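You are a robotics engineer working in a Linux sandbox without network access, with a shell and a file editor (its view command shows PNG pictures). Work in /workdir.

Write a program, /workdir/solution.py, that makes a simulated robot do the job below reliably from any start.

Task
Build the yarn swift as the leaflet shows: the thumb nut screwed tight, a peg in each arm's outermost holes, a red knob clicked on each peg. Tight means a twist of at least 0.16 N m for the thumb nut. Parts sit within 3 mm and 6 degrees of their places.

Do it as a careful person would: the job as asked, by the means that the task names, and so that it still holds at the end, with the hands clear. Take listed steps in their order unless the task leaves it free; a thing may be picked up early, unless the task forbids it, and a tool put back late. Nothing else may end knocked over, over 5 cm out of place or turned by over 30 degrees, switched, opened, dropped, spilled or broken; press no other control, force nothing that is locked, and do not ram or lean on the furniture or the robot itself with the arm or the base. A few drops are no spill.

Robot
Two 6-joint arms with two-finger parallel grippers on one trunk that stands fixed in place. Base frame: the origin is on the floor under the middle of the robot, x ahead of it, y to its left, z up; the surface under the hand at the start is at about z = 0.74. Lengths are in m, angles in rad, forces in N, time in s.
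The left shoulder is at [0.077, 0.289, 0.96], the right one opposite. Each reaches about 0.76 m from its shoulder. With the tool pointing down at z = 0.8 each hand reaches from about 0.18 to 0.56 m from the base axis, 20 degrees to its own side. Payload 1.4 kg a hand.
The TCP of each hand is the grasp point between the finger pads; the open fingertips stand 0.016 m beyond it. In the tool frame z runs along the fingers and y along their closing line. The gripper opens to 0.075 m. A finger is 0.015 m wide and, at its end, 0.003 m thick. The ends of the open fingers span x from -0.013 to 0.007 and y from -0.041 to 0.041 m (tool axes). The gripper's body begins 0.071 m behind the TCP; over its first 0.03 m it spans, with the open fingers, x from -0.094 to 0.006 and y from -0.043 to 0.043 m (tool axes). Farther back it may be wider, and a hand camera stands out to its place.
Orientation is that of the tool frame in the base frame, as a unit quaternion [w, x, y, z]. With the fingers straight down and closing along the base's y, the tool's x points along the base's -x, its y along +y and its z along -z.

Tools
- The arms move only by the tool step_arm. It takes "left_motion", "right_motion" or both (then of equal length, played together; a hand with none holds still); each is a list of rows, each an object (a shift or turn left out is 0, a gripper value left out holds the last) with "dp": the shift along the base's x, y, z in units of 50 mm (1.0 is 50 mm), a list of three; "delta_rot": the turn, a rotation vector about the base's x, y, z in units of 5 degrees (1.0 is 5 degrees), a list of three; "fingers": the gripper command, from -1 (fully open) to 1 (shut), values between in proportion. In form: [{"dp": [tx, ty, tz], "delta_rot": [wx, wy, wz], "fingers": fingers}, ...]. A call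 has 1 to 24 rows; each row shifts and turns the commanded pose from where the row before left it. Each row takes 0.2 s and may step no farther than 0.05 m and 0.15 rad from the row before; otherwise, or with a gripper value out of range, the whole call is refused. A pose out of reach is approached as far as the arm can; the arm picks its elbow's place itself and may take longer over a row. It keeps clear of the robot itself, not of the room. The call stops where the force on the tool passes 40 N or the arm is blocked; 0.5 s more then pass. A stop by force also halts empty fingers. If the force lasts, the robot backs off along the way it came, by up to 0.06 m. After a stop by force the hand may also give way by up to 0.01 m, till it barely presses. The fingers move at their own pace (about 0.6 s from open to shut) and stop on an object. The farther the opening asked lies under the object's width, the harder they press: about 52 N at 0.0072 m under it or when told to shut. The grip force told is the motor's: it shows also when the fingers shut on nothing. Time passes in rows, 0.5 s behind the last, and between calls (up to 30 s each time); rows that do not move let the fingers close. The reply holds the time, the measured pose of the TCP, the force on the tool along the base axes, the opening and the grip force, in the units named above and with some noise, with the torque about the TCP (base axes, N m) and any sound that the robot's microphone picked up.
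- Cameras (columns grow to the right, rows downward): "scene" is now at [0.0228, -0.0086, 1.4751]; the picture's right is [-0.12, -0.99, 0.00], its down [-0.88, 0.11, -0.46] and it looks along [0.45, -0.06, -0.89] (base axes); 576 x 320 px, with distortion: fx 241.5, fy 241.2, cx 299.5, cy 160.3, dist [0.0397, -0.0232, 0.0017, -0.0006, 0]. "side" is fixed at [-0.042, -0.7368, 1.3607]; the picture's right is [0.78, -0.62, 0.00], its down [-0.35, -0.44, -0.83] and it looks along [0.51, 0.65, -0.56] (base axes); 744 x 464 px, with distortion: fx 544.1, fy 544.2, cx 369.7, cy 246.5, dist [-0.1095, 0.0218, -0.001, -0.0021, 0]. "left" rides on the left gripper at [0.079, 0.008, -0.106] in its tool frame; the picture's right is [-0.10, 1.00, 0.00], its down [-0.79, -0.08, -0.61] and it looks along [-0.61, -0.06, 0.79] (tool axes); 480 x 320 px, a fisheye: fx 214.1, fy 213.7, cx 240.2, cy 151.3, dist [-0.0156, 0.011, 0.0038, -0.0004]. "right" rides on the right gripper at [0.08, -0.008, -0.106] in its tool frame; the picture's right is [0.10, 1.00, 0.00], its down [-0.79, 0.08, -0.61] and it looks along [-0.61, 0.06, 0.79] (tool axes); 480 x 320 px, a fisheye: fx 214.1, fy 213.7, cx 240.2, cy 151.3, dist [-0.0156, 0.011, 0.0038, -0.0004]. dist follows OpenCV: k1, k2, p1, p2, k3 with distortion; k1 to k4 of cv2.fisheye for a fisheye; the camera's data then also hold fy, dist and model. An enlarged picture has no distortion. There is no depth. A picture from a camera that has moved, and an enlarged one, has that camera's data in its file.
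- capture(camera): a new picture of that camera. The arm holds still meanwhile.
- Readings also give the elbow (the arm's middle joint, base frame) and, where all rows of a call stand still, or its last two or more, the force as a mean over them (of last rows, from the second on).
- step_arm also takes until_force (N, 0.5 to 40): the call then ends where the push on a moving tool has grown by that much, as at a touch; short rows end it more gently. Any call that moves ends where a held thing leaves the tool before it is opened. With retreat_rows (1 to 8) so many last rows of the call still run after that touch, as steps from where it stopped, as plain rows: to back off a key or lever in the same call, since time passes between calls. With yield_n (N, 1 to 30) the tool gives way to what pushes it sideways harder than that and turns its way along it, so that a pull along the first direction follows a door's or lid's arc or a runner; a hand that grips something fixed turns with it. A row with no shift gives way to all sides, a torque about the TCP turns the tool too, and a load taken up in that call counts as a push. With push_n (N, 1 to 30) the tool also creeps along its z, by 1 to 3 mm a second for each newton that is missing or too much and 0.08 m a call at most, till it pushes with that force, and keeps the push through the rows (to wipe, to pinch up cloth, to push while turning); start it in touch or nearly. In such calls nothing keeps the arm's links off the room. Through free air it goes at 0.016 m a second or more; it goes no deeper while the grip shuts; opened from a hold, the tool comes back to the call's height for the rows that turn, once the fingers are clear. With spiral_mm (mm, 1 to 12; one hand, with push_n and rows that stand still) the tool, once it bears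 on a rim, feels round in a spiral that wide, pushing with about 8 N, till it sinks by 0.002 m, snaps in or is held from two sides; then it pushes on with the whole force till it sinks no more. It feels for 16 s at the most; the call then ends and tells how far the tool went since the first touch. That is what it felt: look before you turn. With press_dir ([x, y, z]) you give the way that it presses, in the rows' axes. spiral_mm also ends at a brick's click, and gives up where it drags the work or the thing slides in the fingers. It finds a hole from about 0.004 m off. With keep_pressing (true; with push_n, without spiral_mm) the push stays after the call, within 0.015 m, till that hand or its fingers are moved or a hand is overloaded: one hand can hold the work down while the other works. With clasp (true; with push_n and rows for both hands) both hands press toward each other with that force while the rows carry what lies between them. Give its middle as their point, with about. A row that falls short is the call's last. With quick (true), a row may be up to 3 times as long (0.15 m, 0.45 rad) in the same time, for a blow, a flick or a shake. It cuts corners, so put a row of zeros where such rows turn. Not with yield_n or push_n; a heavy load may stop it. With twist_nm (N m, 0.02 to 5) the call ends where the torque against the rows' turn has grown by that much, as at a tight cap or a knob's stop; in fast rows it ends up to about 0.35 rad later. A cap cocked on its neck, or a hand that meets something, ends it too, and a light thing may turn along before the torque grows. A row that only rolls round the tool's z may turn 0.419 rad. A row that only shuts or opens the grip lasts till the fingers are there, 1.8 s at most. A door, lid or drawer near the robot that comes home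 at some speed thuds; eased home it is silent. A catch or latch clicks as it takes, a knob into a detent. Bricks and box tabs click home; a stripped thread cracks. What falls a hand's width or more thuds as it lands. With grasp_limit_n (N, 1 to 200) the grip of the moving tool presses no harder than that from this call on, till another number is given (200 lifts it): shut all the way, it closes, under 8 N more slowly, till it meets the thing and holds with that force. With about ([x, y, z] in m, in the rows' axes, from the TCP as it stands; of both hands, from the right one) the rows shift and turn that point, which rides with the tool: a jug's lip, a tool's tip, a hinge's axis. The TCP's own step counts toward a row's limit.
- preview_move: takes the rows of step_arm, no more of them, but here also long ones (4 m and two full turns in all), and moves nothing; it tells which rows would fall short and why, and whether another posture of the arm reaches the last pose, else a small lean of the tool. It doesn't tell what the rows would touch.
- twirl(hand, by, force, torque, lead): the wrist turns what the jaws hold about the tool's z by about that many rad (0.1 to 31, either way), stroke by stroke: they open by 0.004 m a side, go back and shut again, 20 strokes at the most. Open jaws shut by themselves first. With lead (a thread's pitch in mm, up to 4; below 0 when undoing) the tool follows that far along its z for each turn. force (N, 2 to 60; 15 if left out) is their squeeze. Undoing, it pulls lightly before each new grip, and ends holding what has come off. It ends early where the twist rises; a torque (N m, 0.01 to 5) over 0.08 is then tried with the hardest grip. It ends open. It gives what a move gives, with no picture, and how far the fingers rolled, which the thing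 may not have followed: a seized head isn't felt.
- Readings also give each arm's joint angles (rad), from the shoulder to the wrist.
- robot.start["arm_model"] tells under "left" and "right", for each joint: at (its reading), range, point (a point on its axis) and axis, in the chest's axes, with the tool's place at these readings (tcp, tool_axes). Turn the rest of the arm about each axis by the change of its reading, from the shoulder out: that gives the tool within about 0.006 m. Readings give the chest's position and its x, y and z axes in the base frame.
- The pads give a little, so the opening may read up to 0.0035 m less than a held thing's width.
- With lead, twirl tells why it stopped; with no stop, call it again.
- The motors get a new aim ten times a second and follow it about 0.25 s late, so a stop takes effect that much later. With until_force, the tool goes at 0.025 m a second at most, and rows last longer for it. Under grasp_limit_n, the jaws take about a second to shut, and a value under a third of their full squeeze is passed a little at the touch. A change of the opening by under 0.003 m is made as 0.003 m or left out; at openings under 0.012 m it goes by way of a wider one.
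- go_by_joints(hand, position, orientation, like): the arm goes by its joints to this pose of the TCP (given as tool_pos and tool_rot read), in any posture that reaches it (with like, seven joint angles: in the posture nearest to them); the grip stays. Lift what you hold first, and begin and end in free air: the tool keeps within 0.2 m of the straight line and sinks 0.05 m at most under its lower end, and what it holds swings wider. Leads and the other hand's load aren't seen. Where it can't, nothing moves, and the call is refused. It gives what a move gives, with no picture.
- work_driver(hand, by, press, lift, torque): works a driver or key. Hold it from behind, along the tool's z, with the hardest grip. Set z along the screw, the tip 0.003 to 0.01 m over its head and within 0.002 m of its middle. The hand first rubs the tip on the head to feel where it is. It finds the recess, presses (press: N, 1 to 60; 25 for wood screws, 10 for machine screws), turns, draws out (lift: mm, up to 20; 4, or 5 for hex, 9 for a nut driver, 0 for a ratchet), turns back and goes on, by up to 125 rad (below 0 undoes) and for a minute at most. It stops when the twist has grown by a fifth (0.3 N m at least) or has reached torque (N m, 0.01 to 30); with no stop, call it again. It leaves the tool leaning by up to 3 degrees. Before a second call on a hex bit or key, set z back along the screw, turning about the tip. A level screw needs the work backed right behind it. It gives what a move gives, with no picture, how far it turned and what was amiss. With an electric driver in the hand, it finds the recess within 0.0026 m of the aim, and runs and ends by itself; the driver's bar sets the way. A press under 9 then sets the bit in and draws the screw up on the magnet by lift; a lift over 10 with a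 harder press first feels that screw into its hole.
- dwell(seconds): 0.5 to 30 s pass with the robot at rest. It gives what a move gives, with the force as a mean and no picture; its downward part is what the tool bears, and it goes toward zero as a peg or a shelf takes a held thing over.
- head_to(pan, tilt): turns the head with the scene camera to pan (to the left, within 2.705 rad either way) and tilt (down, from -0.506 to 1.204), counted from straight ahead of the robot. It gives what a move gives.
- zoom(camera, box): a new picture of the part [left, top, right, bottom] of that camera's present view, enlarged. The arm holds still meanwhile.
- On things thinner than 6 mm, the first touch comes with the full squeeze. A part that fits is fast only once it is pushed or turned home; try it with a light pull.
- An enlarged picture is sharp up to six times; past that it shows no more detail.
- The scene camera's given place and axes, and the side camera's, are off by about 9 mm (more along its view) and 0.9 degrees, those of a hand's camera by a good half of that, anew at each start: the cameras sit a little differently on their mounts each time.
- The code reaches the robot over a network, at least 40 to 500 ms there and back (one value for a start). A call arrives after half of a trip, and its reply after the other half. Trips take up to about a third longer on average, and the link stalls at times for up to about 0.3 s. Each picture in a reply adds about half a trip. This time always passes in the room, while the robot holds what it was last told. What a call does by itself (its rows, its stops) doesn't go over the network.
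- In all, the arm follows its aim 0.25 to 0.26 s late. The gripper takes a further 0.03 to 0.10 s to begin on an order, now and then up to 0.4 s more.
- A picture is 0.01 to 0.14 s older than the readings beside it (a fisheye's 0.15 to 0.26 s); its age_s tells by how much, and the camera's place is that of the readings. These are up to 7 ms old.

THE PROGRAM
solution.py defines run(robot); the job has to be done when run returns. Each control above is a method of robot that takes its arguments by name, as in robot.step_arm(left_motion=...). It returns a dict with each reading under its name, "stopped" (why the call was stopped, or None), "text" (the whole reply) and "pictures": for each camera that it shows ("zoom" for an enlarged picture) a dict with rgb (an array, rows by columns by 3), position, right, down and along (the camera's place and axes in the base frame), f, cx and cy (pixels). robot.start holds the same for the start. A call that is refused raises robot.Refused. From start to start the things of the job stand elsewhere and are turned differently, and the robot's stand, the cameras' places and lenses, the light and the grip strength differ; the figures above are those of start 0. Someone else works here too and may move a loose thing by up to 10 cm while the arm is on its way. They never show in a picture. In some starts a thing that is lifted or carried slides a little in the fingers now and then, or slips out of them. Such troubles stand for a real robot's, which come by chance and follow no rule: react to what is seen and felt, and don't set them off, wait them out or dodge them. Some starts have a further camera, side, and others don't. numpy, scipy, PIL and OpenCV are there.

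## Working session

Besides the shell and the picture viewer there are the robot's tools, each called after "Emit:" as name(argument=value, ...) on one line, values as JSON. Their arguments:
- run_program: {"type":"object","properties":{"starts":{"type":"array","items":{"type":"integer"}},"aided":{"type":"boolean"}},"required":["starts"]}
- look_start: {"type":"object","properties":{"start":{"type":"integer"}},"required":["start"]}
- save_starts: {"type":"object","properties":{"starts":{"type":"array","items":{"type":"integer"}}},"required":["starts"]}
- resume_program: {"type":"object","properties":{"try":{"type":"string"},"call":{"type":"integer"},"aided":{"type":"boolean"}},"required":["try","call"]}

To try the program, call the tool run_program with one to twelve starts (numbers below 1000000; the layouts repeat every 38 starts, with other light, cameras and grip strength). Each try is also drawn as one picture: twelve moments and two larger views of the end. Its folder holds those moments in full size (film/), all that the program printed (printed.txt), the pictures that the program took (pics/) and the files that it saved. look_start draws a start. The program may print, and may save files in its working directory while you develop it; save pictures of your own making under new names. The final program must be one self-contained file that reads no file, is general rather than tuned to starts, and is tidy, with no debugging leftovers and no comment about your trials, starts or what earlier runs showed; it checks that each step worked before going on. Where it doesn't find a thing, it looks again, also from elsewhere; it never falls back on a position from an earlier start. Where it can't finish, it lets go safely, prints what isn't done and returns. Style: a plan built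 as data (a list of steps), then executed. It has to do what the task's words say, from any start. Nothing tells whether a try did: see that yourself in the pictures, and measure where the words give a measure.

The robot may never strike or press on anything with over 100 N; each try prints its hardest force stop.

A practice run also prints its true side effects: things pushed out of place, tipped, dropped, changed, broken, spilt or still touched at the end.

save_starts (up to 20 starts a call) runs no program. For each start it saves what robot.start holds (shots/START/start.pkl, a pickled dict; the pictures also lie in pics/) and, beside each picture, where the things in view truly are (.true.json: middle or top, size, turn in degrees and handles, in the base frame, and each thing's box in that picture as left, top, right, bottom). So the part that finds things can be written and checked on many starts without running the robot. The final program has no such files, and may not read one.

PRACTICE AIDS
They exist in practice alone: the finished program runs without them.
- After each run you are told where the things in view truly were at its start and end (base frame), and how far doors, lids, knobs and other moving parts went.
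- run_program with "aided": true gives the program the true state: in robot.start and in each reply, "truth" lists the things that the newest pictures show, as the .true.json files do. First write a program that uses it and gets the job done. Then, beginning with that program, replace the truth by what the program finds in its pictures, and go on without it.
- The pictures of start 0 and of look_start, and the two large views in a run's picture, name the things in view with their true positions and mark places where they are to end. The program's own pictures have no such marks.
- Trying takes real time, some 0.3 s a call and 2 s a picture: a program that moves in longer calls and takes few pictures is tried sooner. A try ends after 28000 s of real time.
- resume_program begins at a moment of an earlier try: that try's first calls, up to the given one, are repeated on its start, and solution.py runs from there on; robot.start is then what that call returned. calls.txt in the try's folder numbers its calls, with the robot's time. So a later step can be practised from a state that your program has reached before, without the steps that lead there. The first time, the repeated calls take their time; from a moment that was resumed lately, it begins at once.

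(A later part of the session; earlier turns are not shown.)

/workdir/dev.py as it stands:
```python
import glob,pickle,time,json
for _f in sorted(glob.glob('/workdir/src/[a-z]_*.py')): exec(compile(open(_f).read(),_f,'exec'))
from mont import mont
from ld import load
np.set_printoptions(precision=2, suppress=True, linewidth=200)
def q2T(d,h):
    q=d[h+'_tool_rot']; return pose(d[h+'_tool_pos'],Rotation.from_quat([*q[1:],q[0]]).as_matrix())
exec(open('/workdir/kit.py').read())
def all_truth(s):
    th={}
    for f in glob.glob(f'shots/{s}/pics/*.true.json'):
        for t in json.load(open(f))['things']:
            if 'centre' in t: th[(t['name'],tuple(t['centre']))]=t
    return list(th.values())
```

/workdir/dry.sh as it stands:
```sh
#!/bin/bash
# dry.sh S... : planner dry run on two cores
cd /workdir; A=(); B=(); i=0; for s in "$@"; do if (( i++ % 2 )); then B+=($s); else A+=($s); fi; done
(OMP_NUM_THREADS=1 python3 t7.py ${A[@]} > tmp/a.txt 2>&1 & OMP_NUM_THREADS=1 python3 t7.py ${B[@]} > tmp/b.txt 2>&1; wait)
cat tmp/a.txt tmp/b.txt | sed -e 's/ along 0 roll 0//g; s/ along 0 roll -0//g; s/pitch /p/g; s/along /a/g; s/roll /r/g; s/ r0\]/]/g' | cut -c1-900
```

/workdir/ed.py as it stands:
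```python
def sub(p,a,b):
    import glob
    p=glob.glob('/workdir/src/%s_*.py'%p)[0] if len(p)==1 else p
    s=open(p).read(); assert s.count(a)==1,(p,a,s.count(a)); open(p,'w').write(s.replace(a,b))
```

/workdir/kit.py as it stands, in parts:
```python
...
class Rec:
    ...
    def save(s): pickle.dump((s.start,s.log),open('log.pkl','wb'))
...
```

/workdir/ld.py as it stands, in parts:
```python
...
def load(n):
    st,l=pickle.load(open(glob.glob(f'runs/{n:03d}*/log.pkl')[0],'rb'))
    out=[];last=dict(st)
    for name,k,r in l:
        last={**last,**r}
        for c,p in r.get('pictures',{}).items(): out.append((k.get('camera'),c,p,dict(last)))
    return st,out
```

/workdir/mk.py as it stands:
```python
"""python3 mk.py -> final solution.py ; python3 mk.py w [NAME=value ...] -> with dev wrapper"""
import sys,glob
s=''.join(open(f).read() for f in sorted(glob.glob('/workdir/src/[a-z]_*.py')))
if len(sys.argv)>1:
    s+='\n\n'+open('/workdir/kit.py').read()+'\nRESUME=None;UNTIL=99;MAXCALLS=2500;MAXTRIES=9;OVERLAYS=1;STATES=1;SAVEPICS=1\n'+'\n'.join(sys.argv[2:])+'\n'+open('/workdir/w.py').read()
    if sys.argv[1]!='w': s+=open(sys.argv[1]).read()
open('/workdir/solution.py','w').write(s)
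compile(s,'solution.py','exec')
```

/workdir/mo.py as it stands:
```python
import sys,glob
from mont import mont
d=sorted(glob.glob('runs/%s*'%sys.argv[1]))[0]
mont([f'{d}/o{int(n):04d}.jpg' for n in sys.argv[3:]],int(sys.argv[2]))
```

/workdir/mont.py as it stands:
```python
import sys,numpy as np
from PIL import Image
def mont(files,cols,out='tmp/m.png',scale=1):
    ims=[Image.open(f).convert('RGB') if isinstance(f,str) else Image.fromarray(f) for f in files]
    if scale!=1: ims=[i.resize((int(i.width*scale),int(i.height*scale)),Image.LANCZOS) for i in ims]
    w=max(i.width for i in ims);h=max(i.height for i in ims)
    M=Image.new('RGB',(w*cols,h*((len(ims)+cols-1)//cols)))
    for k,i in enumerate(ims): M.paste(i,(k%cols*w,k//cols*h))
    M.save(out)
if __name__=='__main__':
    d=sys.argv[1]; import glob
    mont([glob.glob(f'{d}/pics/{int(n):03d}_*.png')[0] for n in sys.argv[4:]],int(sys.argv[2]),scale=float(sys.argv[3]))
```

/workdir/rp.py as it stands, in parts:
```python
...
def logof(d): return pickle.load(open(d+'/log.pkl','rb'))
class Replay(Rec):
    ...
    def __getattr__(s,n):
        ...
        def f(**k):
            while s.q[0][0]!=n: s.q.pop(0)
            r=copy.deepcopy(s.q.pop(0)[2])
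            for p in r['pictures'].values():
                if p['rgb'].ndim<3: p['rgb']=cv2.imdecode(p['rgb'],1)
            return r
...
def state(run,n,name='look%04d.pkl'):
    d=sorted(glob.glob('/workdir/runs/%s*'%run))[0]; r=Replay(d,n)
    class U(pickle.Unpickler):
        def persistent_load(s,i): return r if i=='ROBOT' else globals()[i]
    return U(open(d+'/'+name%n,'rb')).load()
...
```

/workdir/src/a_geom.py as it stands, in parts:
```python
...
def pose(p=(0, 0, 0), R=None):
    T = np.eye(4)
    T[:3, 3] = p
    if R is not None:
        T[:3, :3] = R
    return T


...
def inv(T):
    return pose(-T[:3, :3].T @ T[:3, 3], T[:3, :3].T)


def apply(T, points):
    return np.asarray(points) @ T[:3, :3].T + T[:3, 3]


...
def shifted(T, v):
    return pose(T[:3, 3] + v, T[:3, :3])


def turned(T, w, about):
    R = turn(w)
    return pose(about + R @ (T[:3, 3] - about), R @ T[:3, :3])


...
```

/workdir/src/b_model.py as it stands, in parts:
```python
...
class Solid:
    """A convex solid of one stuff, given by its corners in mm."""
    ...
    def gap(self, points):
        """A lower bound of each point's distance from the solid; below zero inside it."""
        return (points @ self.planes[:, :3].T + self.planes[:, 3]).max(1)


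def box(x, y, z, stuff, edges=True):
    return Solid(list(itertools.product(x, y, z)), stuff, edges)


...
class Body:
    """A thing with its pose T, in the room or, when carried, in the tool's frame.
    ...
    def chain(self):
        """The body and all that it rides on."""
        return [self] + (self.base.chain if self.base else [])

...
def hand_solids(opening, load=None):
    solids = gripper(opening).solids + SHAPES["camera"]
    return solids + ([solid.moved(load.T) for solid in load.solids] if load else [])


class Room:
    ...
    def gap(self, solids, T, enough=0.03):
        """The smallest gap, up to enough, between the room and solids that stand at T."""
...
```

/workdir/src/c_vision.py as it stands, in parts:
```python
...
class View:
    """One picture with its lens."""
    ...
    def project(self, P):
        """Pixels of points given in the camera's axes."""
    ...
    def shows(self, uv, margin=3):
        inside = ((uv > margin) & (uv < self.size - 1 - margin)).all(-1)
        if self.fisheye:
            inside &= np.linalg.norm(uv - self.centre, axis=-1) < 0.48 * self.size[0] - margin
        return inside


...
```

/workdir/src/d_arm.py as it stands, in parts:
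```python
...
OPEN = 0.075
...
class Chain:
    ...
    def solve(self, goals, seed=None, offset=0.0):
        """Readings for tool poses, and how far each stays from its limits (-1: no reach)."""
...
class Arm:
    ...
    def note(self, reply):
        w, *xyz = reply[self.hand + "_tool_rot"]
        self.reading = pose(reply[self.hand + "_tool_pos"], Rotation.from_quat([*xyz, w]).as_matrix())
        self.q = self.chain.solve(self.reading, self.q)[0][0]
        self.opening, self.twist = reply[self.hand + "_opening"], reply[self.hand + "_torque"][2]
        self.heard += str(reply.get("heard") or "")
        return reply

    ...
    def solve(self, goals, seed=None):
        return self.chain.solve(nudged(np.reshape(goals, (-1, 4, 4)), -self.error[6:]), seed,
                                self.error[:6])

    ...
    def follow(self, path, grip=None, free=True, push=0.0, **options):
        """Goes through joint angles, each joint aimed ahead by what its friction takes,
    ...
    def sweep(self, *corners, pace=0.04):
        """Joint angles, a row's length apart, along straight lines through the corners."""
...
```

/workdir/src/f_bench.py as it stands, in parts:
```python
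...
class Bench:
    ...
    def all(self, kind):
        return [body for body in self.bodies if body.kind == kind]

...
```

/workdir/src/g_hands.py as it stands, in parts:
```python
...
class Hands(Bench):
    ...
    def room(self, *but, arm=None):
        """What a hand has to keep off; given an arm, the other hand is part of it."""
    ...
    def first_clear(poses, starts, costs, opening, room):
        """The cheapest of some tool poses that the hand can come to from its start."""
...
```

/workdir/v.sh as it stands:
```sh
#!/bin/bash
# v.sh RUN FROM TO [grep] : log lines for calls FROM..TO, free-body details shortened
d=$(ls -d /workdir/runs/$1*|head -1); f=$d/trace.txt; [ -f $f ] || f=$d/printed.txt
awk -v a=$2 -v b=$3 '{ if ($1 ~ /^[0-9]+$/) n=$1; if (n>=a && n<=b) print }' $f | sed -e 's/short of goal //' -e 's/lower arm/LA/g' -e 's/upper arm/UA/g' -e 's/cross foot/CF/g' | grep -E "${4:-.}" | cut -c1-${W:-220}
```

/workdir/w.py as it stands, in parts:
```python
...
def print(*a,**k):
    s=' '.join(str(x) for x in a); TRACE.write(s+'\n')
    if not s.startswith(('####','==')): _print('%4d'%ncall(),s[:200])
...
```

```bash
cd /workdir && W=170 ./v.sh 038 201 380 | grep -v -E "travel|forget|soft" | cut -c1-150 | awk 'NR<45 || /push|trim|screw|look/' | tail -n +1 | head -130
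```

```text
#### done: find the parts 4 calls
== checkpoint real 7s call 205
 205 relocate nut@[280, 299, 754]
 205  take <c35.2 left nut@[280, 299, 754] pitch -102 along 0 roll 0 tilt 90>
 206   inspect left nut@[280, 299, 754]
 208    look [1.4 1.4 -2.1 -1.1 -0.7 -0.2] board 0.99 | nut [0 1.3 -0.1 -0.2 0 0] 0.84/93 E[8,-7,0]t90/90
 209   trim 0 x [0.8 1.2 -0.7 0.7 0.1 -0.1] -> [0.8 1.2 -0.7 0.7 0.1 -0.1] left 0.6
 210   grip 0.000 ->0.0267
 211   look [0.6 -0.9 -0.1 -0.1 -0.2 -0.1] board 1.00 | nut [0 -2.2 0 2.1 0 0] 0.73/22 E[8,-8,0]t90/90
 212   -> take True
 212  set_down left 
 215   look [-0.8 -3.0 -0.5 -0.2 0.3 0.1] board 0.96 | nut [0 0 -0.2 0 -0.8 0] 0.95/77 E[8,-8,-1]t91/90
 216   let_go left 0.050
 217    grip 0.040 ->0.0397
 218   inspect left nut@[381, 370, 763]
 220    look [-0.7 0.4 -0.9 0.1 0.2 0.1] board 0.97 | nut [0 2.9 0.4 -0.2 0 0] 0.94/88 E[8,-8,0]t90/90
 220 relocate nut@[380, 367, 763]
 220  take <c10.6 left nut@[380, 367, 763] pitch -67 along 3 roll 0 tilt 90>
 221   inspect left nut@[380, 367, 763]
 223    look [-2.7 -0.8 1.0 0.1 0.4 -0.2] board 0.97 | nut [0 0 0.1 1.6 -0.4 0] 0.89/104 E[8,-9,0]t90/90
 225   trim 1 x [3.5 2.3 0.9 0.3 -0.6 0.4] -> [-2.0 -1.9 -0.2 -0.2 0.6 -0.4] left 1.0
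 226   grip 0.000 ->0.0267
 227   look [0.1 -0.2 2.2 0.3 -0.1 0] board 0.95 | nut [0.3 1.3 -0.6 4.3 -1.2 0] 0.95/43 E[8,-9,0]t90/90
 228   -> take True
 228  set_down left 
 229   !! left {'stopped': 'stopped in row 16 (left hand): the arm was blocked; the commanded pose is now the measured one', 'the left forearm leant o
 231   look [1.3 1.1 -4.8 -0.1 -1.3 -0.5] board 0.95 | nut [-0.1 -0.1 -0.6 0 -0.6 0] 0.74/107 E[7,-9,-1]t34/33
 232   !! left {'the left forearm leant on something, up to 28 N': ''}
 232   let_go left 0.050
 233    !! left {'the left forearm leant on something, up to 19 N': ''}
 233    grip 0.040 ->0.0396
 234    !! left {'stopped': 'stopped in row 4 (left hand): the arm was blocked; the commanded pose is now the measured one', 'the left forearm leant o
 234   inspect left nut@[380, 369, 749]
 236    look [0 -1.0 2.5 -0.1 0.7 0.5] board 0.96 | nut [4.4 0 0 0 0 -0.4] 0.59/114 E[9,-9,1]t0/0
 236 take <c2.3 left nut@[380, 373, 749] pitch 12 along 0 roll 0 tilt 0>
 237  inspect left nut@[380, 373, 749]
 239   look [-0.8 1.6 0.9 -0.4 0.1 0.4] board 0.94 | nut [0.9 0.4 0 0 0 0.6] 0.91/117 E[10,-8,1]t0/0
 241  trim 1 x [-1.1 -1.7 -2.0 0 0.3 0.2] -> [-1.0 -0.7 -0.9 0.3 0.1 0] left 0.6
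 242  grip 0.000 ->0.0266
 243  look [0.1 0.4 2.2 0.4 -0.2 0.1] board 0.88 | nut [-0.2 0.3 0 0 0 -0.1] 1.00/42 E[9,-9,-1]t0/0
 244  -> take True
 244 insert left foot@[410, 41, 749] 
 245  watcher left 
 247   look [-0.2 -1.1 3.9 0.5 -0.6 -0.3] board 0.93
 249   look [1.0 -0.6 0.4 0.6 0.6 -0.5] board 0.93 | nut [0.3 -0.1 0.1 -0.1 -0.1 0] 0.83/93 E[9,-8,1]t1/0 | foot [-0.2 1.3 0 0 0 -0.1] 0.92/155 E[8,-8
 256   trim 6 x [7 2 -19 0 0 1] -> [-0.6 0.6 -0.9 0 0 0.1] left 0.9
 257   look [0.5 0.9 -0.4 0.1 0.1 0.3] board 0.98 | nut [0.3 0.1 0.8 0 -0.2 0] 0.63/60 E[8,-9,1]t1/1 | foot [0.3 -0.1 0 0 0 0] 0.94/82 E[7,-9,0]y-1t0/
 260   trim 2 x [-1.3 -0.4 -0.8 0.7 1.6 -0.2] -> [0 0.2 0.3 0.7 1.3 -0.4] left 0.7
 266  look [0.1 0.5 -1.5 0.1 0 -0.1] board 0.93 | foot [-0.3 0.1 0 0 0 0] 0.99/116 E[7,-8,0]y-1t0/0 | LA [-0.4 0.2 0.1 -0.1 0 0] 1.00/143 E[8,-9,0]y-1
 266 screw nut@[412, 42, 834]
 270  look [-2.4 0.2 0.3 -0.4 -1.2 0] board 0.81 | foot [-2.4 -1.0 0 0 0 0.4] 0.90/137 E[6,-6,0]y-0t0/0 | LA [-2.5 0.3 0.1 0.4 0 0.4] 0.99/327 E[7,-7,
 272  look [-0.7 -0.3 1.4 -0.1 0.1 0.2] board 0.29 | foot [-0.4 -1.0 0 0 0 0.1] 0.84/50 E[5,-6,0]y-0t0/0 | LA [-0.9 -0.6 -0.3 0.1 0 0] 0.92/117 E[6,-6
 272  trim 0 x [0.9 -1.1 1.1 -0.3 0.1 0.2] -> [0.9 -1.1 1.1 -0.3 0.1 0.2] left 0.7
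 274  push 9 [-1.2 -1.7 2.2 -0.3 -0.5 -0.6] F [-4.7 1.6 8.2] tz 0.13 open 0.0266
 275  push 9 [0 4.6 1.6 0.5 0.1 -0.7] F [4.5 -4.5 7.2] tz 0.09 open 0.0265
 276  push 9 [1.7 1.7 2.6 0.2 -0.2 -0.9] F [1.8 -2.9 5.6] tz 0.10 open 0.0264
 281  look [-0.4 0.7 0.6 0.1 0.1 0.1] board 0.24 | foot [0.6 -1.5 0 0 0 -0.2] 0.86/51 E[4,-7,0]y-0t0/0 | LA [-0.1 -1.6 0.1 -0.2 -0.4 -0.3] 0.94/116 E[
 283  trim 2 x [-4.0 -0.4 -3.2 0 0.5 0.1] -> [0.9 0.1 0.2 0 -0.5 -1.5] left 0.6
 285  push 9 [-1.2 2.1 2.5 -0.3 -0.3 -0.3] F [-5.0 3.4 7.4] tz 0.11 open 0.0269
 286  push 9 [0.3 0.6 2.7 0.1 -0.3 -1.5] F [3.2 -2.2 6.5] tz 0.08 open 0.0268
 291  look [-0.5 -0.2 -0.1 -0.2 0.2 0.1] board 0.24 | foot [0.1 -0.5 0 0 0 0] 0.89/55 E[3,-7,0]y-0t0/0 | LA [0 -0.4 0 -0.5 0 0.1] 0.94/120 E[3,-7,0]y-
 292  trim 1 x [-3.4 2.7 -4.5 0.7 0.5 -0.2] -> [-0.8 0.9 -1.0 0.3 -0.3 -2.1] left 0.7
 294  push 9 [0.1 1.3 1.4 -0.6 -0.5 -0.2] F [-5.6 3.1 7.5] tz 0.11 open 0.0268
 295  push 9 [0.9 0.3 1.9 0 -0.1 -1.2] F [2.8 -2.1 6.4] tz 0.09 open 0.0268
 300  look [-0.2 -0.1 -0.2 -0.1 0.1 0] board 0.29 | foot [0.2 -0.5 0 0 0 0] 0.86/59 E[3,-8,0]y1t0/0 | LA [0 -0.4 0 -0.1 0.1 0.1] 0.93/122 E[3,-8,0]y-1
 301  trim 1 x [-0.2 0.4 -1.9 0.2 -0.2 0.3] -> [0.3 0.3 -0.8 -0.7 0.2 0.8] left 0.5
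 303  push 9 [-0.5 1.5 1.5 0 -0.4 -0.3] F [-4.5 4.4 7.7] tz 0.10 open 0.0266
 304  push 9 [0.3 -0.5 2.0 0.1 0.1 -1.2] F [2.4 -3.4 5.4] tz 0.13 open 0.0266
 309  look [-0.3 -0.2 -0.3 -0.2 -0.1 0.1] board 0.24 | foot [0.6 -0.4 0 0 0 0.1] 1.00/57 E[3,-8,0]y1t0/0 | LA [0.3 -0.6 0 0 -0.2 0.1] 0.92/121 E[3,-8,
 310  trim 1 x [-0.9 -1.0 -1.8 0.2 0.2 -0.3] -> [1.0 0.9 -0.7 -0.5 0.4 0.4] left 0.7
 312  push 9 [0.5 0.9 1.4 -0.3 -0.8 -0.6] F [-6.4 4.5 7.1] tz 0.12 open 0.0266
 313  push 9 [-0.1 -0.7 2.2 0 0.1 -1.5] F [2.4 -1.8 6.1] tz 0.10 open 0.0266
 318  look [-0.1 -0.3 -0.1 -0.1 -0.1 0] board 0.24 | foot [0.8 0 0 0 0 0.1] 1.00/57 E[3,-9,0]y1t0/0 | LA [0.6 -0.4 0 0 -0.1 0.1] 0.92/122 E[3,-8,0]y-0
 318  trim 0 x [0.4 -1.1 -1.2 0.2 0.2 -0.1] -> [0.4 -1.1 -1.2 0.2 0.2 -0.1] left 0.8
 320  push 9 [-0.7 1.6 1.7 -0.2 -0.6 -0.6] F [-3.7 3.7 7.5] tz 0.07 open 0.0267
 321  push 9 [1.0 0.1 2.4 -0.1 -0.2 -1.4] F [1.3 -1.5 6.6] tz 0.09 open 0.0267
 326  look [0 -0.1 0 -0.1 0 0] board 0.18 | foot [0.1 0 0 0 0 -0.1] 1.00/57 E[3,-9,0]y1t0/0 | LA [0.1 0 0 0 0 -0.1] 0.94/124 E[3,-8,0]y-1t1/0 | UA [0 
 327  trim 1 x [0.1 -0.4 -2.1 0 0.2 0] -> [0 -1.4 0.9 -0.1 -0.2 -0.9] left 0.9
 329  push 9 [-0.2 1.5 2.4 -0.2 -0.3 -0.6] F [-6.1 3.7 7.3] tz 0.10 open 0.0265
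 330  push 9 [0.4 -0.4 2.9 0.1 -0.2 -1.7] F [1.9 -1.7 7.0] tz 0.11 open 0.0265
 336  look [2.5 0 -1.0 0.1 -0.2 -0.5] board 0.82 | foot [1.4 2.4 0 0 0 -0.4] 0.90/121 E[5,-9,0]y0t0/0 | LA [2.5 1.1 0.1 0 0.1 -0.4] 0.95/306 E[5,-9,0]
 337  trim 1 x [-0.1 0.5 -2.7 0 0.1 0.3] -> [0.3 -0.2 1.2 0 -0.4 -0.6] left 0.8
 339  push 9 [-1.2 -3.2 2.9 -0.8 -0.2 -0.6] F [-5.5 1.6 8.2] tz 0.12 open 0.0268
 340  push 9 [-1.2 -1.0 2.3 -0.2 -0.3 -0.2] F [-6.2 4.9 7.2] tz 0.10 open 0.0267
 341  push 9 [0.2 -0.5 2.6 -0.3 -0.7 -0.5] F [-6.2 4.5 7.5] tz 0.10 open 0.0268
 342  push 9 [0.1 -0.6 2.7 -0.4 -0.6 -0.5] F [-7.4 4.6 8.0] tz 0.12 open 0.0267
 343  push 9 [0.2 0.4 2.1 -0.3 -0.1 -0.6] F [4.6 -3.9 6.7] tz 0.12 open 0.0267
 344  push 9 [0 0.7 2.8 -0.4 -0.2 -1.0] F [4.2 -2.7 7.3] tz 0.07 open 0.0267
 345  push 9 [0.2 0.7 3.0 -0.3 -0.1 -1.2] F [3.6 -2.1 7.2] tz 0.10 open 0.0267
 346  push 9 [0.2 -0.7 3.4 -0.2 0 -1.4] F [2.1 -2.4 5.2] tz 0.09 open 0.0267
 352  look [0.4 -0.2 0 0 0.1 -0.1] board 0.83 | foot [0.2 0.5 0 0 0 -0.2] 0.92/120 E[6,-9,0]y0t0/0 | LA [0.4 0.5 0 0 0.1 -0.2] 0.94/296 E[6,-9,0]y-0t1
 352  trim 0 x [-0.1 -0.4 -1.7 -0.2 0 0.2] -> [-0.1 -0.4 -1.7 -0.2 0 0.2] left 1.1
 354  push 9 [-1.0 -2.6 0.6 -0.3 -0.2 -0.8] F [-5.7 1.7 8.9] tz 0.12 open 0.0269
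 355  push 9 [-1.0 -0.7 0.5 0 -0.3 -0.8] F [-5.2 4.0 7.9] tz 0.09 open 0.0269
 356  push 9 [-0.4 -0.2 0.9 -0.3 -0.5 -0.7] F [-3.5 2.7 8.2] tz 0.11 open 0.0269
 357  push 9 [0 0.7 1.2 -0.5 -0.5 -0.6] F [-5.3 5.0 7.5] tz 0.14 open 0.0269
 358  push 9 [0 1.3 0.5 0.1 -0.1 -0.7] F [3.3 -2.9 6.9] tz 0.10 open 0.0269
 359  push 9 [0.3 1.3 0.9 -0.4 -0.1 -1.0] F [3.0 -3.1 6.4] tz 0.10 open 0.0269
 360  push 9 [1.1 1.4 1.3 0.2 0.2 -1.0] F [3.4 -2.3 6.6] tz 0.08 open 0.0269
 361  push 9 [0.6 -0.9 1.7 -0.3 0 -1.6] F [0.5 -1.4 7.0] tz 0.08 open 0.0269
 367  look [0.4 -0.1 0 0 0.1 0] board 0.81 | foot [0.5 0.1 0 0 0 -0.1] 0.90/121 E[6,-9,0]y0t0/0 | LA [0.5 -0.2 0 0 0 -0.2] 0.94/297 E[6,-10,0]y-0t1/0 
 368  trim 1 x [-0.1 -0.3 -1.8 0 -0.2 0.1] -> [0.6 -0.2 -0.5 -0.6 0 0.3] left 0.4
 370  push 9 [-1.6 -3.0 1.4 -0.5 -0.2 -1.0] F [-5.9 1.6 8.2] tz 0.10 open 0.0268
 371  push 9 [-1.5 -0.8 1.3 0 -0.2 -1.3] F [-4.3 3.3 6.7] tz 0.22 open 0.0269
 372  push 9 [-7.9 -2.5 1.5 -0.3 0.7 -2.6] F [-3.8 5.1 6.7] tz 0.36 open 0.0269
 373  push 17 [-8.4 -0.5 2.8 0.4 1.0 -2.6] F [-3 5 15] tz 0.43 open 0.0269
 378  look [0.2 1.2 -0.3 0.3 -0.1 0.2] board 0.77 | foot [-1 10 0 0 0 -27] 0.89/122 E[7,-7,0]y-0t0/0 | LA [4 8 -0 0 1 -24] 0.95/255 E[6,-8,0]y-1t0/0 |
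#### done: screw the thumb nut tight 113 calls
```

```bash
cd /workdir && python3 - <<'E'
from rp import *
np.set_printoptions(precision=3,suppress=True,linewidth=170)
st,log=logof(sorted(glob.glob('/workdir/runs/038*'))[0])
b,(arm,*_)=state('038',231)
def joints(q):
    T=np.eye(4); out=[]
    for k,(a,p) in enumerate(zip(arm.chain.axes,arm.chain.points)):
        out.append(apply(T,p)); T=T@turned(pose(),a*(q[k]-arm.chain.home[k]),p)
    return np.array(out)
for n in (225,228,229,232,233,234):
    r=log[n-202][2]; arm.note(r); print(n,[k for k in r if 'leant' in k],arm.q,arm.reading[:3,3]); print(joints(arm.q)[2:].ravel())
print(b.bodies[0].T[:3,3]); print(r['text'][:600])
E
python3 mo.py 038 1 231 236; grep -l "leant" runs/*/trace.txt runs/*/printed.txt
```

```text
225 [] [-0.426  0.342  2.369  0.092  1.218 -0.309] [0.355 0.385 0.776]
[0.159 0.345 1.209 0.302 0.41  1.011 0.358 0.435 0.954 0.339 0.413 0.91 ]
228 [] [-0.471  0.216  2.364  0.246  1.214 -0.352] [0.34  0.393 0.806]
[0.128 0.335 1.218 0.29  0.417 1.042 0.344 0.445 0.984 0.325 0.421 0.941]
229 ['the left forearm leant on something, up to 16 N'] [-0.621  0.82   1.717  0.976  1.048  0.517] [0.356 0.387 0.793]
[0.233 0.424 1.14  0.386 0.534 0.973 0.395 0.54  0.889 0.366 0.497 0.875]
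232 ['the left forearm leant on something, up to 28 N'] [-0.637  0.96   1.601  1.065  1.023  0.685] [0.364 0.388 0.777]
[0.25  0.441 1.111 0.398 0.55  0.939 0.399 0.551 0.855 0.37  0.507 0.847]
233 ['the left forearm leant on something, up to 19 N'] [-0.636  0.96   1.6    1.068  1.016  0.686] [0.365 0.387 0.778]
[0.25  0.44  1.111 0.399 0.55  0.94  0.399 0.551 0.856 0.37  0.506 0.848]
234 ['the left forearm leant on something, up to 21 N'] [-0.63   0.897  1.611  1.135  1.015  0.678] [0.362 0.383 0.803]
[0.243 0.433 1.125 0.399 0.547 0.963 0.398 0.547 0.879 0.369 0.503 0.871]
[0.442 0.01  0.749]
time_s: 388.8
left_tool_pos: [0.3621, 0.3831, 0.8031]
left_tool_rot: [-0.245, -0.621, 0.698, -0.26]
left_force: [-1.3, -2.2, 1.4]
left_torque: [-0.04, 0.1, 0.02]
left_opening: 0.0396
left_gripper_force: 0.1
left_joint angles: [-0.632, 0.897, 0.0, 1.613, 1.134, 1.014, 0.677]
left_elbow: [0.2431, 0.4339, 1.125]
right_tool_pos: [0.2513, -0.3557, 1.0115]
right_tool_rot: [-0.027, 0.17, 0.985, 0.018]
right_force: [0.4, -0.1, 0.1]
right_torque: [-0.04, 0.01, 0.02]
right_opening: 0.0428
right_gripper_force: 0.1
right_joint angles: [-0.314, -0.052, 0.0, 1.763, 1.491, 1.543, 0.026]
right_elbow: [0.0659,
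runs/038_start44/trace.txt
```

View /workdir/runs/038_start44/film.png

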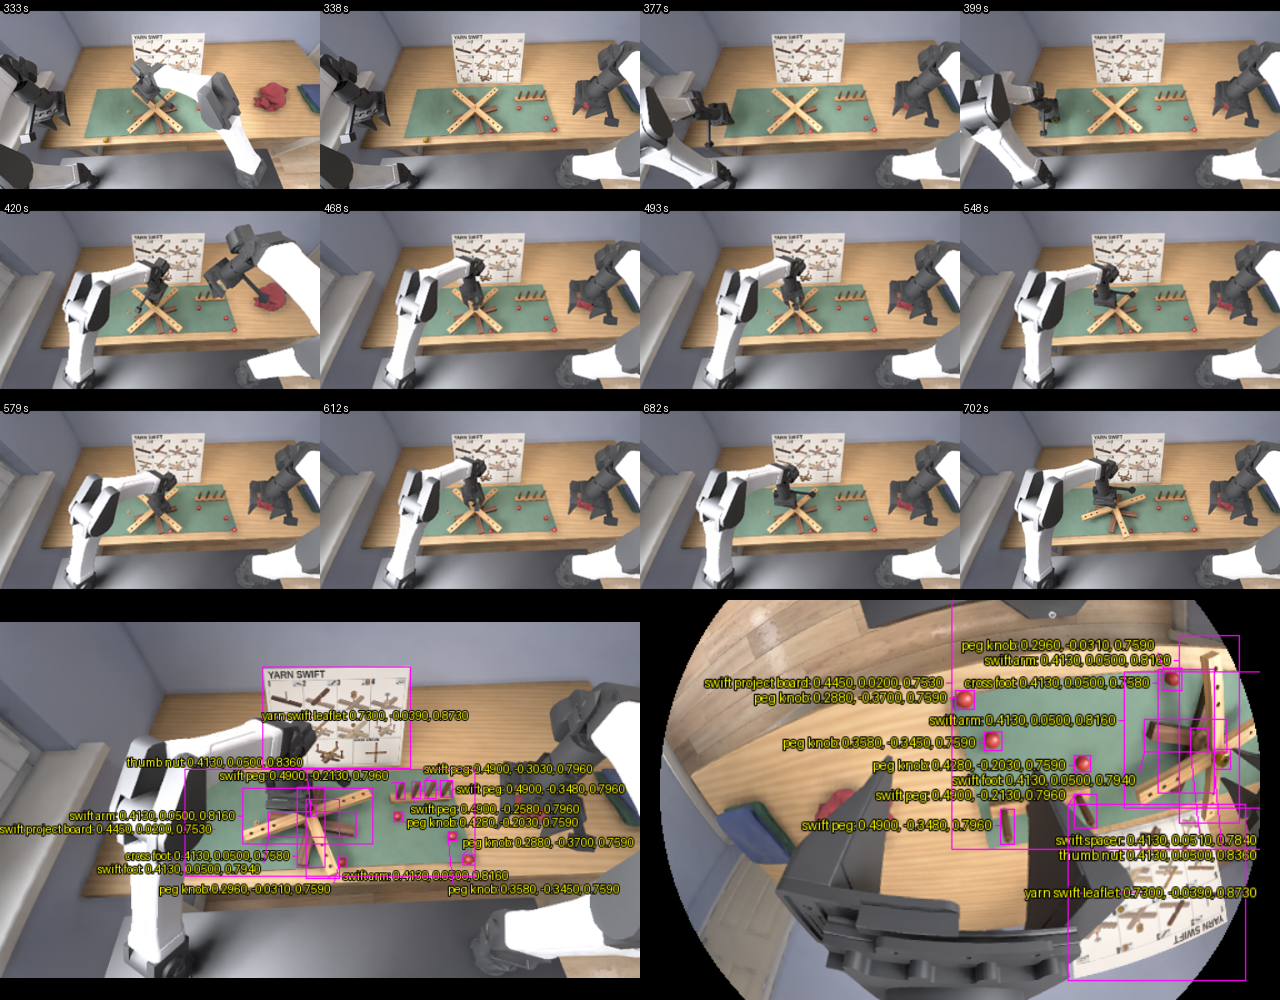

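```bash
cd /workdir && python3 - <<'E'
import json,glob
seen={}
for s in (0,6,7,3,19):
  for f in glob.glob('shots/%d/pics/*.true.json'%s):
    d=json.load(open(f)); d=d if isinstance(d,list) else d.get('things',d)
    for t in d:
        if not any(w in t['name'] for w in('swift','peg','nut','washer','foot')) or 'board' in t['name']:
            seen[s,t['name']]={k:v for k,v in t.items() if k not in('name','box')}
for k in sorted(seen):
    if k[0] in(6,7): print(k,str(seen[k])[:200])
E
python3 - <<'E'
from PIL import Image
import glob
ims=[Image.open('/workdir/shots/6/pics/000_%s.png'%c).convert('RGB') for c in('scene','side') if glob.glob('/workdir/shots/6/pics/000_%s.png'%c)]
ims.append(Image.open('/workdir/shots/0/pics/000_side.png').convert('RGB'))
W=sum(i.width for i in ims); M=Image.new('RGB',(W,464)); x=0
for i in ims: M.paste(i,(x,0)); x+=i.width
M.save('/workdir/tmp/m.png'); print(M.size)
E
```

```text
(6, 'swift project board') {'centre': [0.445, 0.02, 0.753], 'size': [0.82, 0.32, 0.027], 'yaw': -90.0, 'tilt': 0, 'foot_top_z': [0.74, 0.767]}
(7, 'swift project board') {'centre': [0.345, -0.03, 0.753], 'size': [0.82, 0.32, 0.027], 'yaw': -90.0, 'tilt': 0, 'foot_top_z': [0.74, 0.767]}
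(2064, 464)
```

View /workdir/tmp/m.png

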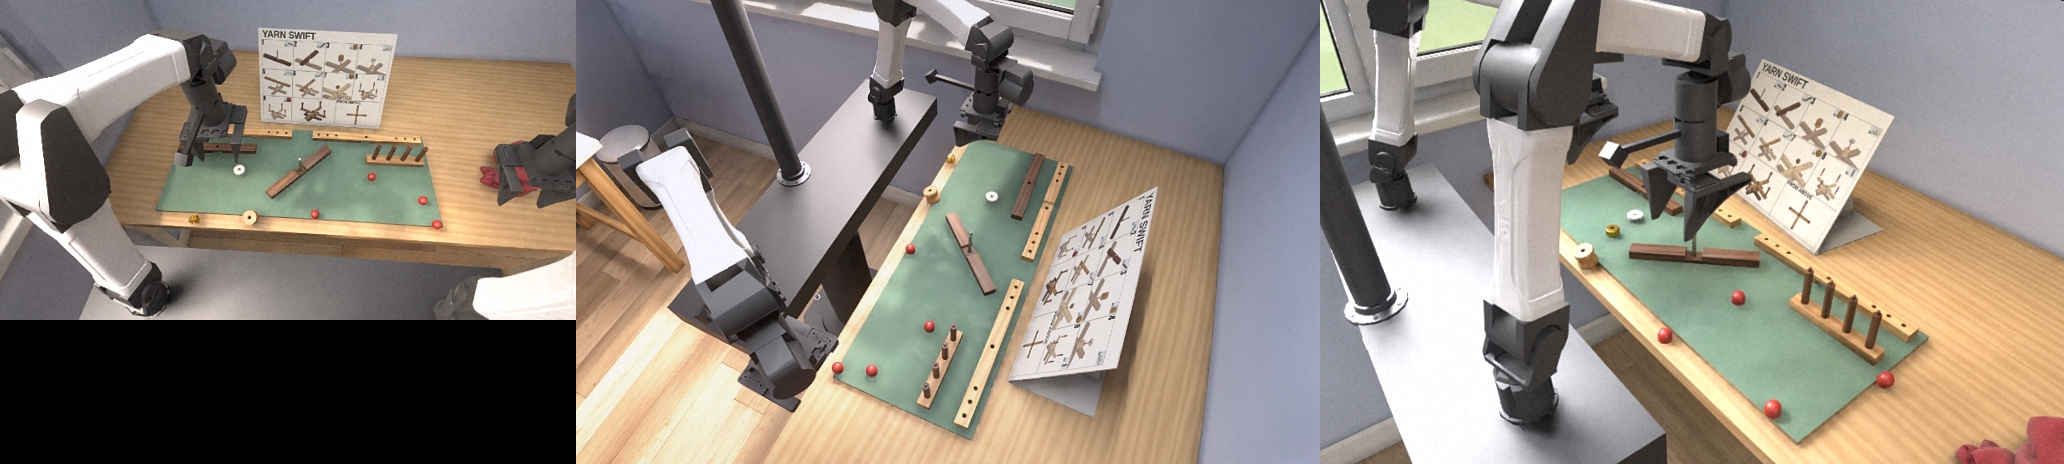

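```bash
cd /workdir && python3 - <<'E'
from rp import *
import json
ims=[]
for s in range(20):
    st=pickle.load(open('shots/%d/start.pkl'%s,'rb'))
    if 'side' not in st['pictures']: continue
    v=View(st['pictures']['side'])
    bt=[t for f in glob.glob('shots/%d/pics/*.true.json'%s) for t in json.load(open(f)) if 'board' in t['name']]
    if not bt: continue
    o=np.array(bt[0]['centre'])*[1,1,0]-[.01,0,0]
    P=o+[0.0,0.575,0.92]; uv=v.project(apply(inv(v.T),P))
    if not v.shows(uv,30): continue
    im=np.array(v.rgb,np.uint8).copy()
    for y,z,c in((.575,.92,(255,0,0)),(.62,.92,(0,255,0)),(.575,.88,(0,0,255))):
        for x in np.arange(-.3,.2,.02):
            u=v.project(apply(inv(v.T),o+[x,y,z])); cv2.circle(im,tuple(np.round(u).astype(int)),2 if abs(x)<1e-6 else 1,c,-1)
    a=np.clip(np.round(uv).astype(int)-[140,80],0,v.size-[280,160]); c=cv2.resize(im[a[1]:a[1]+160,a[0]:a[0]+280],None,fx=2,fy=2)
    cv2.putText(c,'%d %s'%(s,np.round(v.T[:3,3]-o,2)),(5,310),0,.6,(255,255,0),2); ims.append(c)
ims=ims[:6]; ims+=[ims[0]*0]*(6-len(ims))
Image.fromarray(np.vstack([np.hstack(ims[:3]),np.hstack(ims[3:])])).save('tmp/m.png')
E
```

```text
Traceback (most recent call last):
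  File "<stdin>", line 8, in <module>
TypeError: string indices must be integers, not 'str'
```

```bash
cd /workdir && python3 - <<'E'
from rp import *
import json
ims=[]
for s in range(20):
    st=pickle.load(open('shots/%d/start.pkl'%s,'rb'))
    if 'side' not in st['pictures']: continue
    v=View(st['pictures']['side'])
    bt=[t for f in glob.glob('shots/%d/pics/*.true.json'%s) for t in (lambda d:d if isinstance(d,list) else d['things'])(json.load(open(f))) if 'board' in t['name']]
    if not bt: continue
    o=np.array(bt[0]['centre'])*[1,1,0]-[.01,0,0]
    P=o+[0.0,0.575,0.92]; uv=v.project(apply(inv(v.T),P))
    if not v.shows(uv,30): continue
    im=np.array(v.rgb,np.uint8).copy()
    for y,z,c in((.575,.92,(255,0,0)),(.62,.92,(0,255,0)),(.575,.88,(0,0,255))):
        for x in np.arange(-.3,.2,.02):
            u=v.project(apply(inv(v.T),o+[x,y,z])); cv2.circle(im,tuple(np.round(u).astype(int)),2 if abs(x)<1e-6 else 1,c,-1)
    a=np.clip(np.round(uv).astype(int)-[140,80],0,v.size-[280,160]); c=cv2.resize(im[a[1]:a[1]+160,a[0]:a[0]+280],None,fx=2,fy=2)
    cv2.putText(c,'%d %s'%(s,np.round(v.T[:3,3]-o,2)),(5,310),0,.6,(255,255,0),2); ims.append(c)
print(len(ims))
ims=ims[:6]; ims+=[ims[0]*0]*(6-len(ims))
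Image.fromarray(np.vstack([np.hstack(ims[:3]),np.hstack(ims[3:])])).save('tmp/m.png')
E
```

```text
14
```

View /workdir/tmp/m.png

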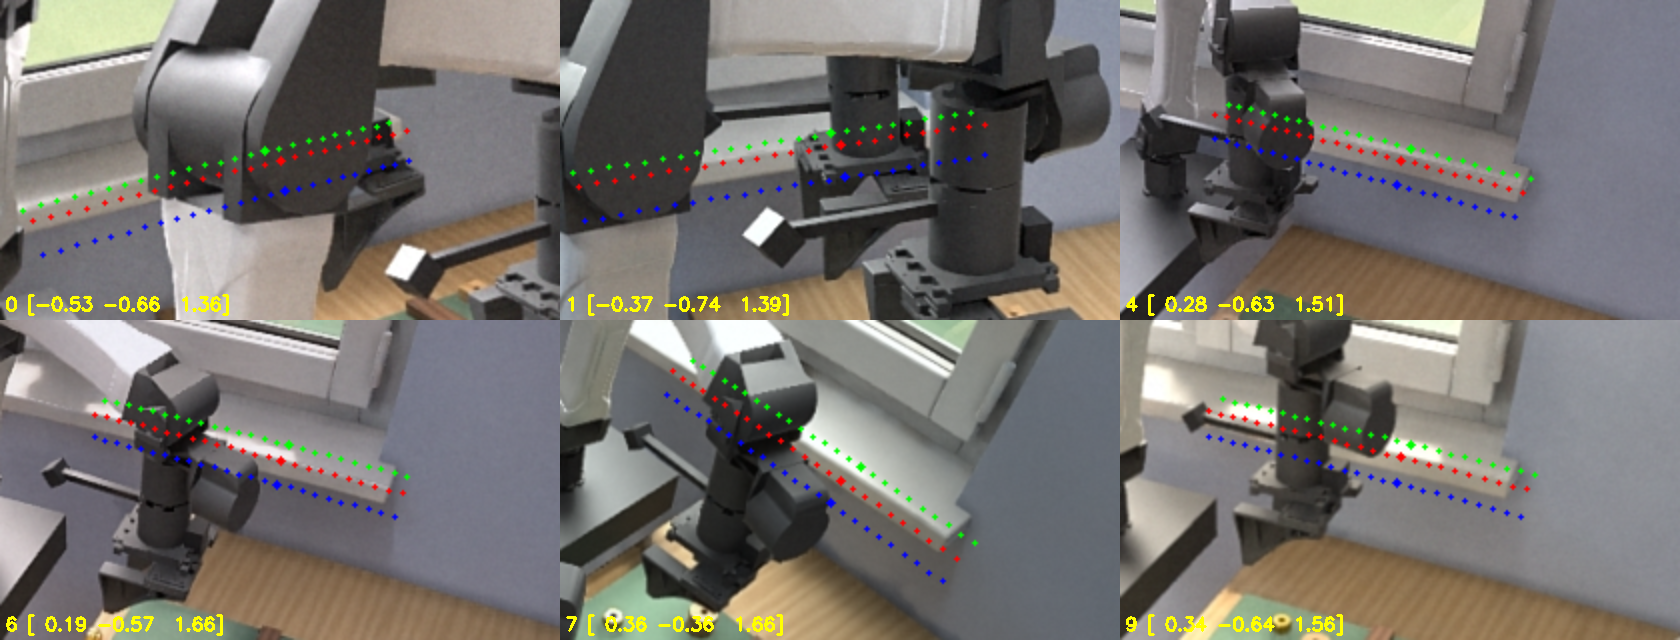

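```bash
cd /workdir && python3 - <<'E'
from ed import sub
sub('b','''    "leaflet": [Solid([(x, y, z) for x, z in ((178, -9), (328, 251), (380, -9)) for y in (-235, 235)],
                      "unknown", edges=False),
                box((-400, 600), (620, 700), (-9, 600), "unknown", edges=False)],      # and the wall
''','''    "backdrop": [Solid([(x, y, z) for x, z in ((178, -9), (328, 251), (380, -9)) for y in (-235, 235)],
                       "unknown", edges=False),                                         # leaflet
                 box((-400, 600), (620, 700), (-9, 600), "unknown", edges=False),       # wall
                 box((-400, 180), (572, 700), (130, 185), "unknown", edges=False)],     # window sill
''')
sub('b','''        return least
''','''        return least

    def wrist_gap(self, arm, q):
        """The smallest gap between the room and the motors of a wrist, over rows of joint angles."""
        motors = arm.chain.links(q + arm.error[:6])[2][:, 3:5].reshape(-1, 3)
        return min(solid.gap(motors).min() for solid in self.solids) - 0.055
''')
sub('d','''    def forward(self, q):
        """Tool poses and Jacobians for rows of joint angles."""
        q = np.atleast_2d(q)
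''','''    def links(self, q):
        """Tool poses, and each joint's axis and place, for rows of joint angles."""
        q = np.atleast_2d(q)
''')
sub('d','''        T = T @ self.tool
        J = ''','''        return T @ self.tool, axes, points

    def forward(self, q):
        """Tool poses and Jacobians for rows of joint angles."""
        T, axes, points = self.links(q)
        J = ''')
sub('g','Body("leaflet", board.T)','Body("backdrop", board.T)')
sub('g','''        allowed = np.array([room.gap(solids, T) - 0.002 for T in ends])
''','''        allowed = np.array([room.gap(solids, T) - 0.002 for T in ends])
        leeway = min(0.015, room.wrist_gap(arm, np.array([arm.q, arm.goal])) - 0.002)
''')
sub('g','''            lack = 0.0
            for T in arm.forward(arm.sweep(*corners, arm.goal, pace=0.015))[0]:
''','''            path = arm.sweep(*corners, arm.goal, pace=0.015)
            lack = max(0.0, (leeway - room.wrist_gap(arm, path)) / 0.02)
            for T in arm.forward(path)[0]:
''')
sub('g','''        arm.follow(arm.sweep(*best[1], arm.goal), grip)
        if np.linalg.norm(arm.T[:3, 3] - goal[:3, 3]) > 0.025:
''','''        reply = arm.follow(arm.sweep(*best[1], arm.goal), grip)
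        if reply["stopped"] or np.linalg.norm(arm.T[:3, 3] - goal[:3, 3]) > 0.025:
''')
sub('g','''            if hidden > np.linalg.norm(point - eyes[k]) - 0.02 and room.gap(hand_solids(OPEN), ways[k], 0.06) > 0.05:
''','''            if (hidden > np.linalg.norm(point - eyes[k]) - 0.02 and room.gap(hand_solids(OPEN), ways[k], 0.06) > 0.05
                    and room.wrist_gap(other, other.solve(ways[k])[0]) > 0.02):
''')
sub('g','''    def first_clear(poses, starts, costs, opening, room):''','''    def first_clear(arm, poses, starts, costs, opening, room):''')
sub('g','''            if all(room.gap(solids, shifted(poses[k], way * t), 0.002) > 0.0012 for t in (0, 0.25, 0.6, 1)):
''','''            if (all(room.gap(solids, shifted(poses[k], way * t), 0.002) > 0.0012 for t in (0, 0.25, 0.6, 1))
                    and room.wrist_gap(arm, arm.solve([poses[k], starts[k]])[0]) > 0.015):
''')
sub('g','self.first_clear(puts,','self.first_clear(arm, puts,')
sub('g','self.first_clear(picks[g],','self.first_clear(arm, picks[g],')
E
grep -n '"leaflet"' src/*.py *.py | grep -v solution | head; python3 mk.py w MAXTRIES=3
(time ./dry.sh 0 2 3 4 5 7 9 10 11 12 14 16 17 19) 2>&1 | cut -c1-60,200-330 | grep -v "^[0-9]* \[" | head -40; grep -c -i -E "error|Traceback|NOPLAN|inf" tmp/a.txt tmp/b.txt
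```

```text
   foot[c13.5 r p8 a37 r5] -> [-42.  -0.] 75 cross foot[c5.7upper arm[c6.9 r p16 a27 r-14] yaw -135 nut[c2.4 r p20] stroke r 225 p0 TURN -15 peg[c2.3 r p12] peg[c2.5 r p12] peg[c3.1 r p28] pe
   foot[c12.8 r p8 a37] -> [-42.   0.] 75 cross foot[c6.3 l ut[c4.0 l p36] stroke r 225 p0 TURN -15 peg[c2.3 r p12] peg[c2.8 r p28] peg[c3.3 r p20] peg[c3.7 r p36] knob[c2.5 r p12] knob[c3.3 
   foot[c10.5 r p8 a37] -> [-28.  28.] 59 cross foot[c5.3 l  nut[c2.5 l p4] -> [-5. 93.] 84 nut[c2.2 r p12] stroke r 239 p0 TURN 14 peg[c2.3 r p12] peg[c2.3 r p12] peg[c2.9 r p28] peg[c2.9 r 
   knob[c3.6 r p4] -> [ 112. -246.] 8 cross foot[c3.8 l p0 atroke r 225 p0 TURN -45 peg[c2.0 r p12] peg[c2.2 r p4] peg[c3.2 r p28] peg[c4.2 r p36] knob[c2.4 r p4] knob[c3.9 r p28] knob[c6.1 r
   foot[c8.6 r p0 a37] -> [-14.  14.] 14 knob[c8.7 r p-36 a0r arm[c8.0 l p24 a24] yaw 135 TURN -29 upper arm[c3.5 r p8 a28] yaw -165 nut[c2.8 r p20] stroke r 239 p0 TURN -45 peg[c2.0 r p12] p
   foot[c10.0 r p0 a37] -> [-42.  -0.] -29 cross foot[c4.9 lm[c4.5 r p8 a28 r5] yaw -135 nut[c2.8 l p20] stroke r 239 p0 TURN -29 peg[c2.2 r p12] peg[c2.3 r p12] peg[c2.9 r p28] peg[c3.0 r p2
   foot[c13.5 l p16 a-38] -> [-28.  28.] 0 cross foot[c4.6 larm[c8.3 r p16 a-38 r-14] yaw 45 nut[c2.7 l p12] stroke l 225 p6 peg[c2.3 r p12] peg[c2.5 r p20] peg[c6.7 r p44] TURN -90 peg[c2.5 
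   foot[c10.7 l p16 a-38] -> [-28.  28.] 14 cross foot[c3.7 3 l p-4] stroke l 225 p0 TURN 14 peg[c2.1 r p12] peg[c2.3 r p20] peg[c3.9 r p36] TURN 90 peg[c3.9 r p36] knob[c2.5 r p4] knob[c5.8 
   foot[c9.4 r p0 a37] -> [-14.  28.] 14 knob[c4.1 r p-4] ->.4 r p8 a28] yaw -150 nut[c2.5 r p20] stroke r 239 p0 TURN 29 peg[c2.0 r p12] peg[c2.1 r p12] peg[c3.1 r p28] TURN 90 peg[c2.0 r p1
   foot[c9.1 r p0 a37] -> [28. -0.] -45 knob[c4.6 r p-4] -> m[c3.3 r p8 a28] yaw -165 nut[c3.3 r p28] stroke r 239 p0 TURN -14 peg[c2.2 r p12] peg[c2.8 r p20] peg[c4.4 r p36] peg[c5.0 r p4] k
   foot[c14.4 l p16 a-38] -> [-42.  -0.] 29 cross foot[c5.1 nut[c2.5 r p12] stroke r 225 p6 TURN 29 peg[c2.4 r p20] peg[c2.5 r p12] peg[c2.9 r p28] TURN 90 peg[c2.5 r p20] knob[c2.1 r p4] kno
   foot[c8.7 l p8 a37] -> [-28.  14.] 0 nut[c3.1 l p-4] -> [a25 r-4] yaw -45 upper arm[c6.1 r p16 a-38 r-10] yaw 45 nut[c2.2 l p12] stroke l 239 p0 peg[c2.1 r p12] peg[c2.2 r p20] peg[c6.5 l 
   foot[c14.7 r p8 a37 r5] -> [-28. -28.] -90 cross foot[c6.150 TURN 45 nut[c2.6 l p4] -> [ 24. 179.] -15 nut[c3.7 r p36] stroke r 225 p0 TURN -29 peg[c2.3 r p20] peg[c2.6 r p20] peg[c2.8 r p
   foot[c9.5 r p0 a37] -> [28. 28.] 29 nut[c4.3 l p-12] -> [3.3 r p8 a28] yaw -105 nut[c2.6 l p12] stroke r 239 p0 peg[c2.1 r p12] peg[c2.3 r p12] peg[c4.4 r p36] TURN 90 peg[c2.4 r p12] knob

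real	2m18.696s
user	4m11.917s
sys	0m0.296s
tmp/a.txt:0
tmp/b.txt:0
```

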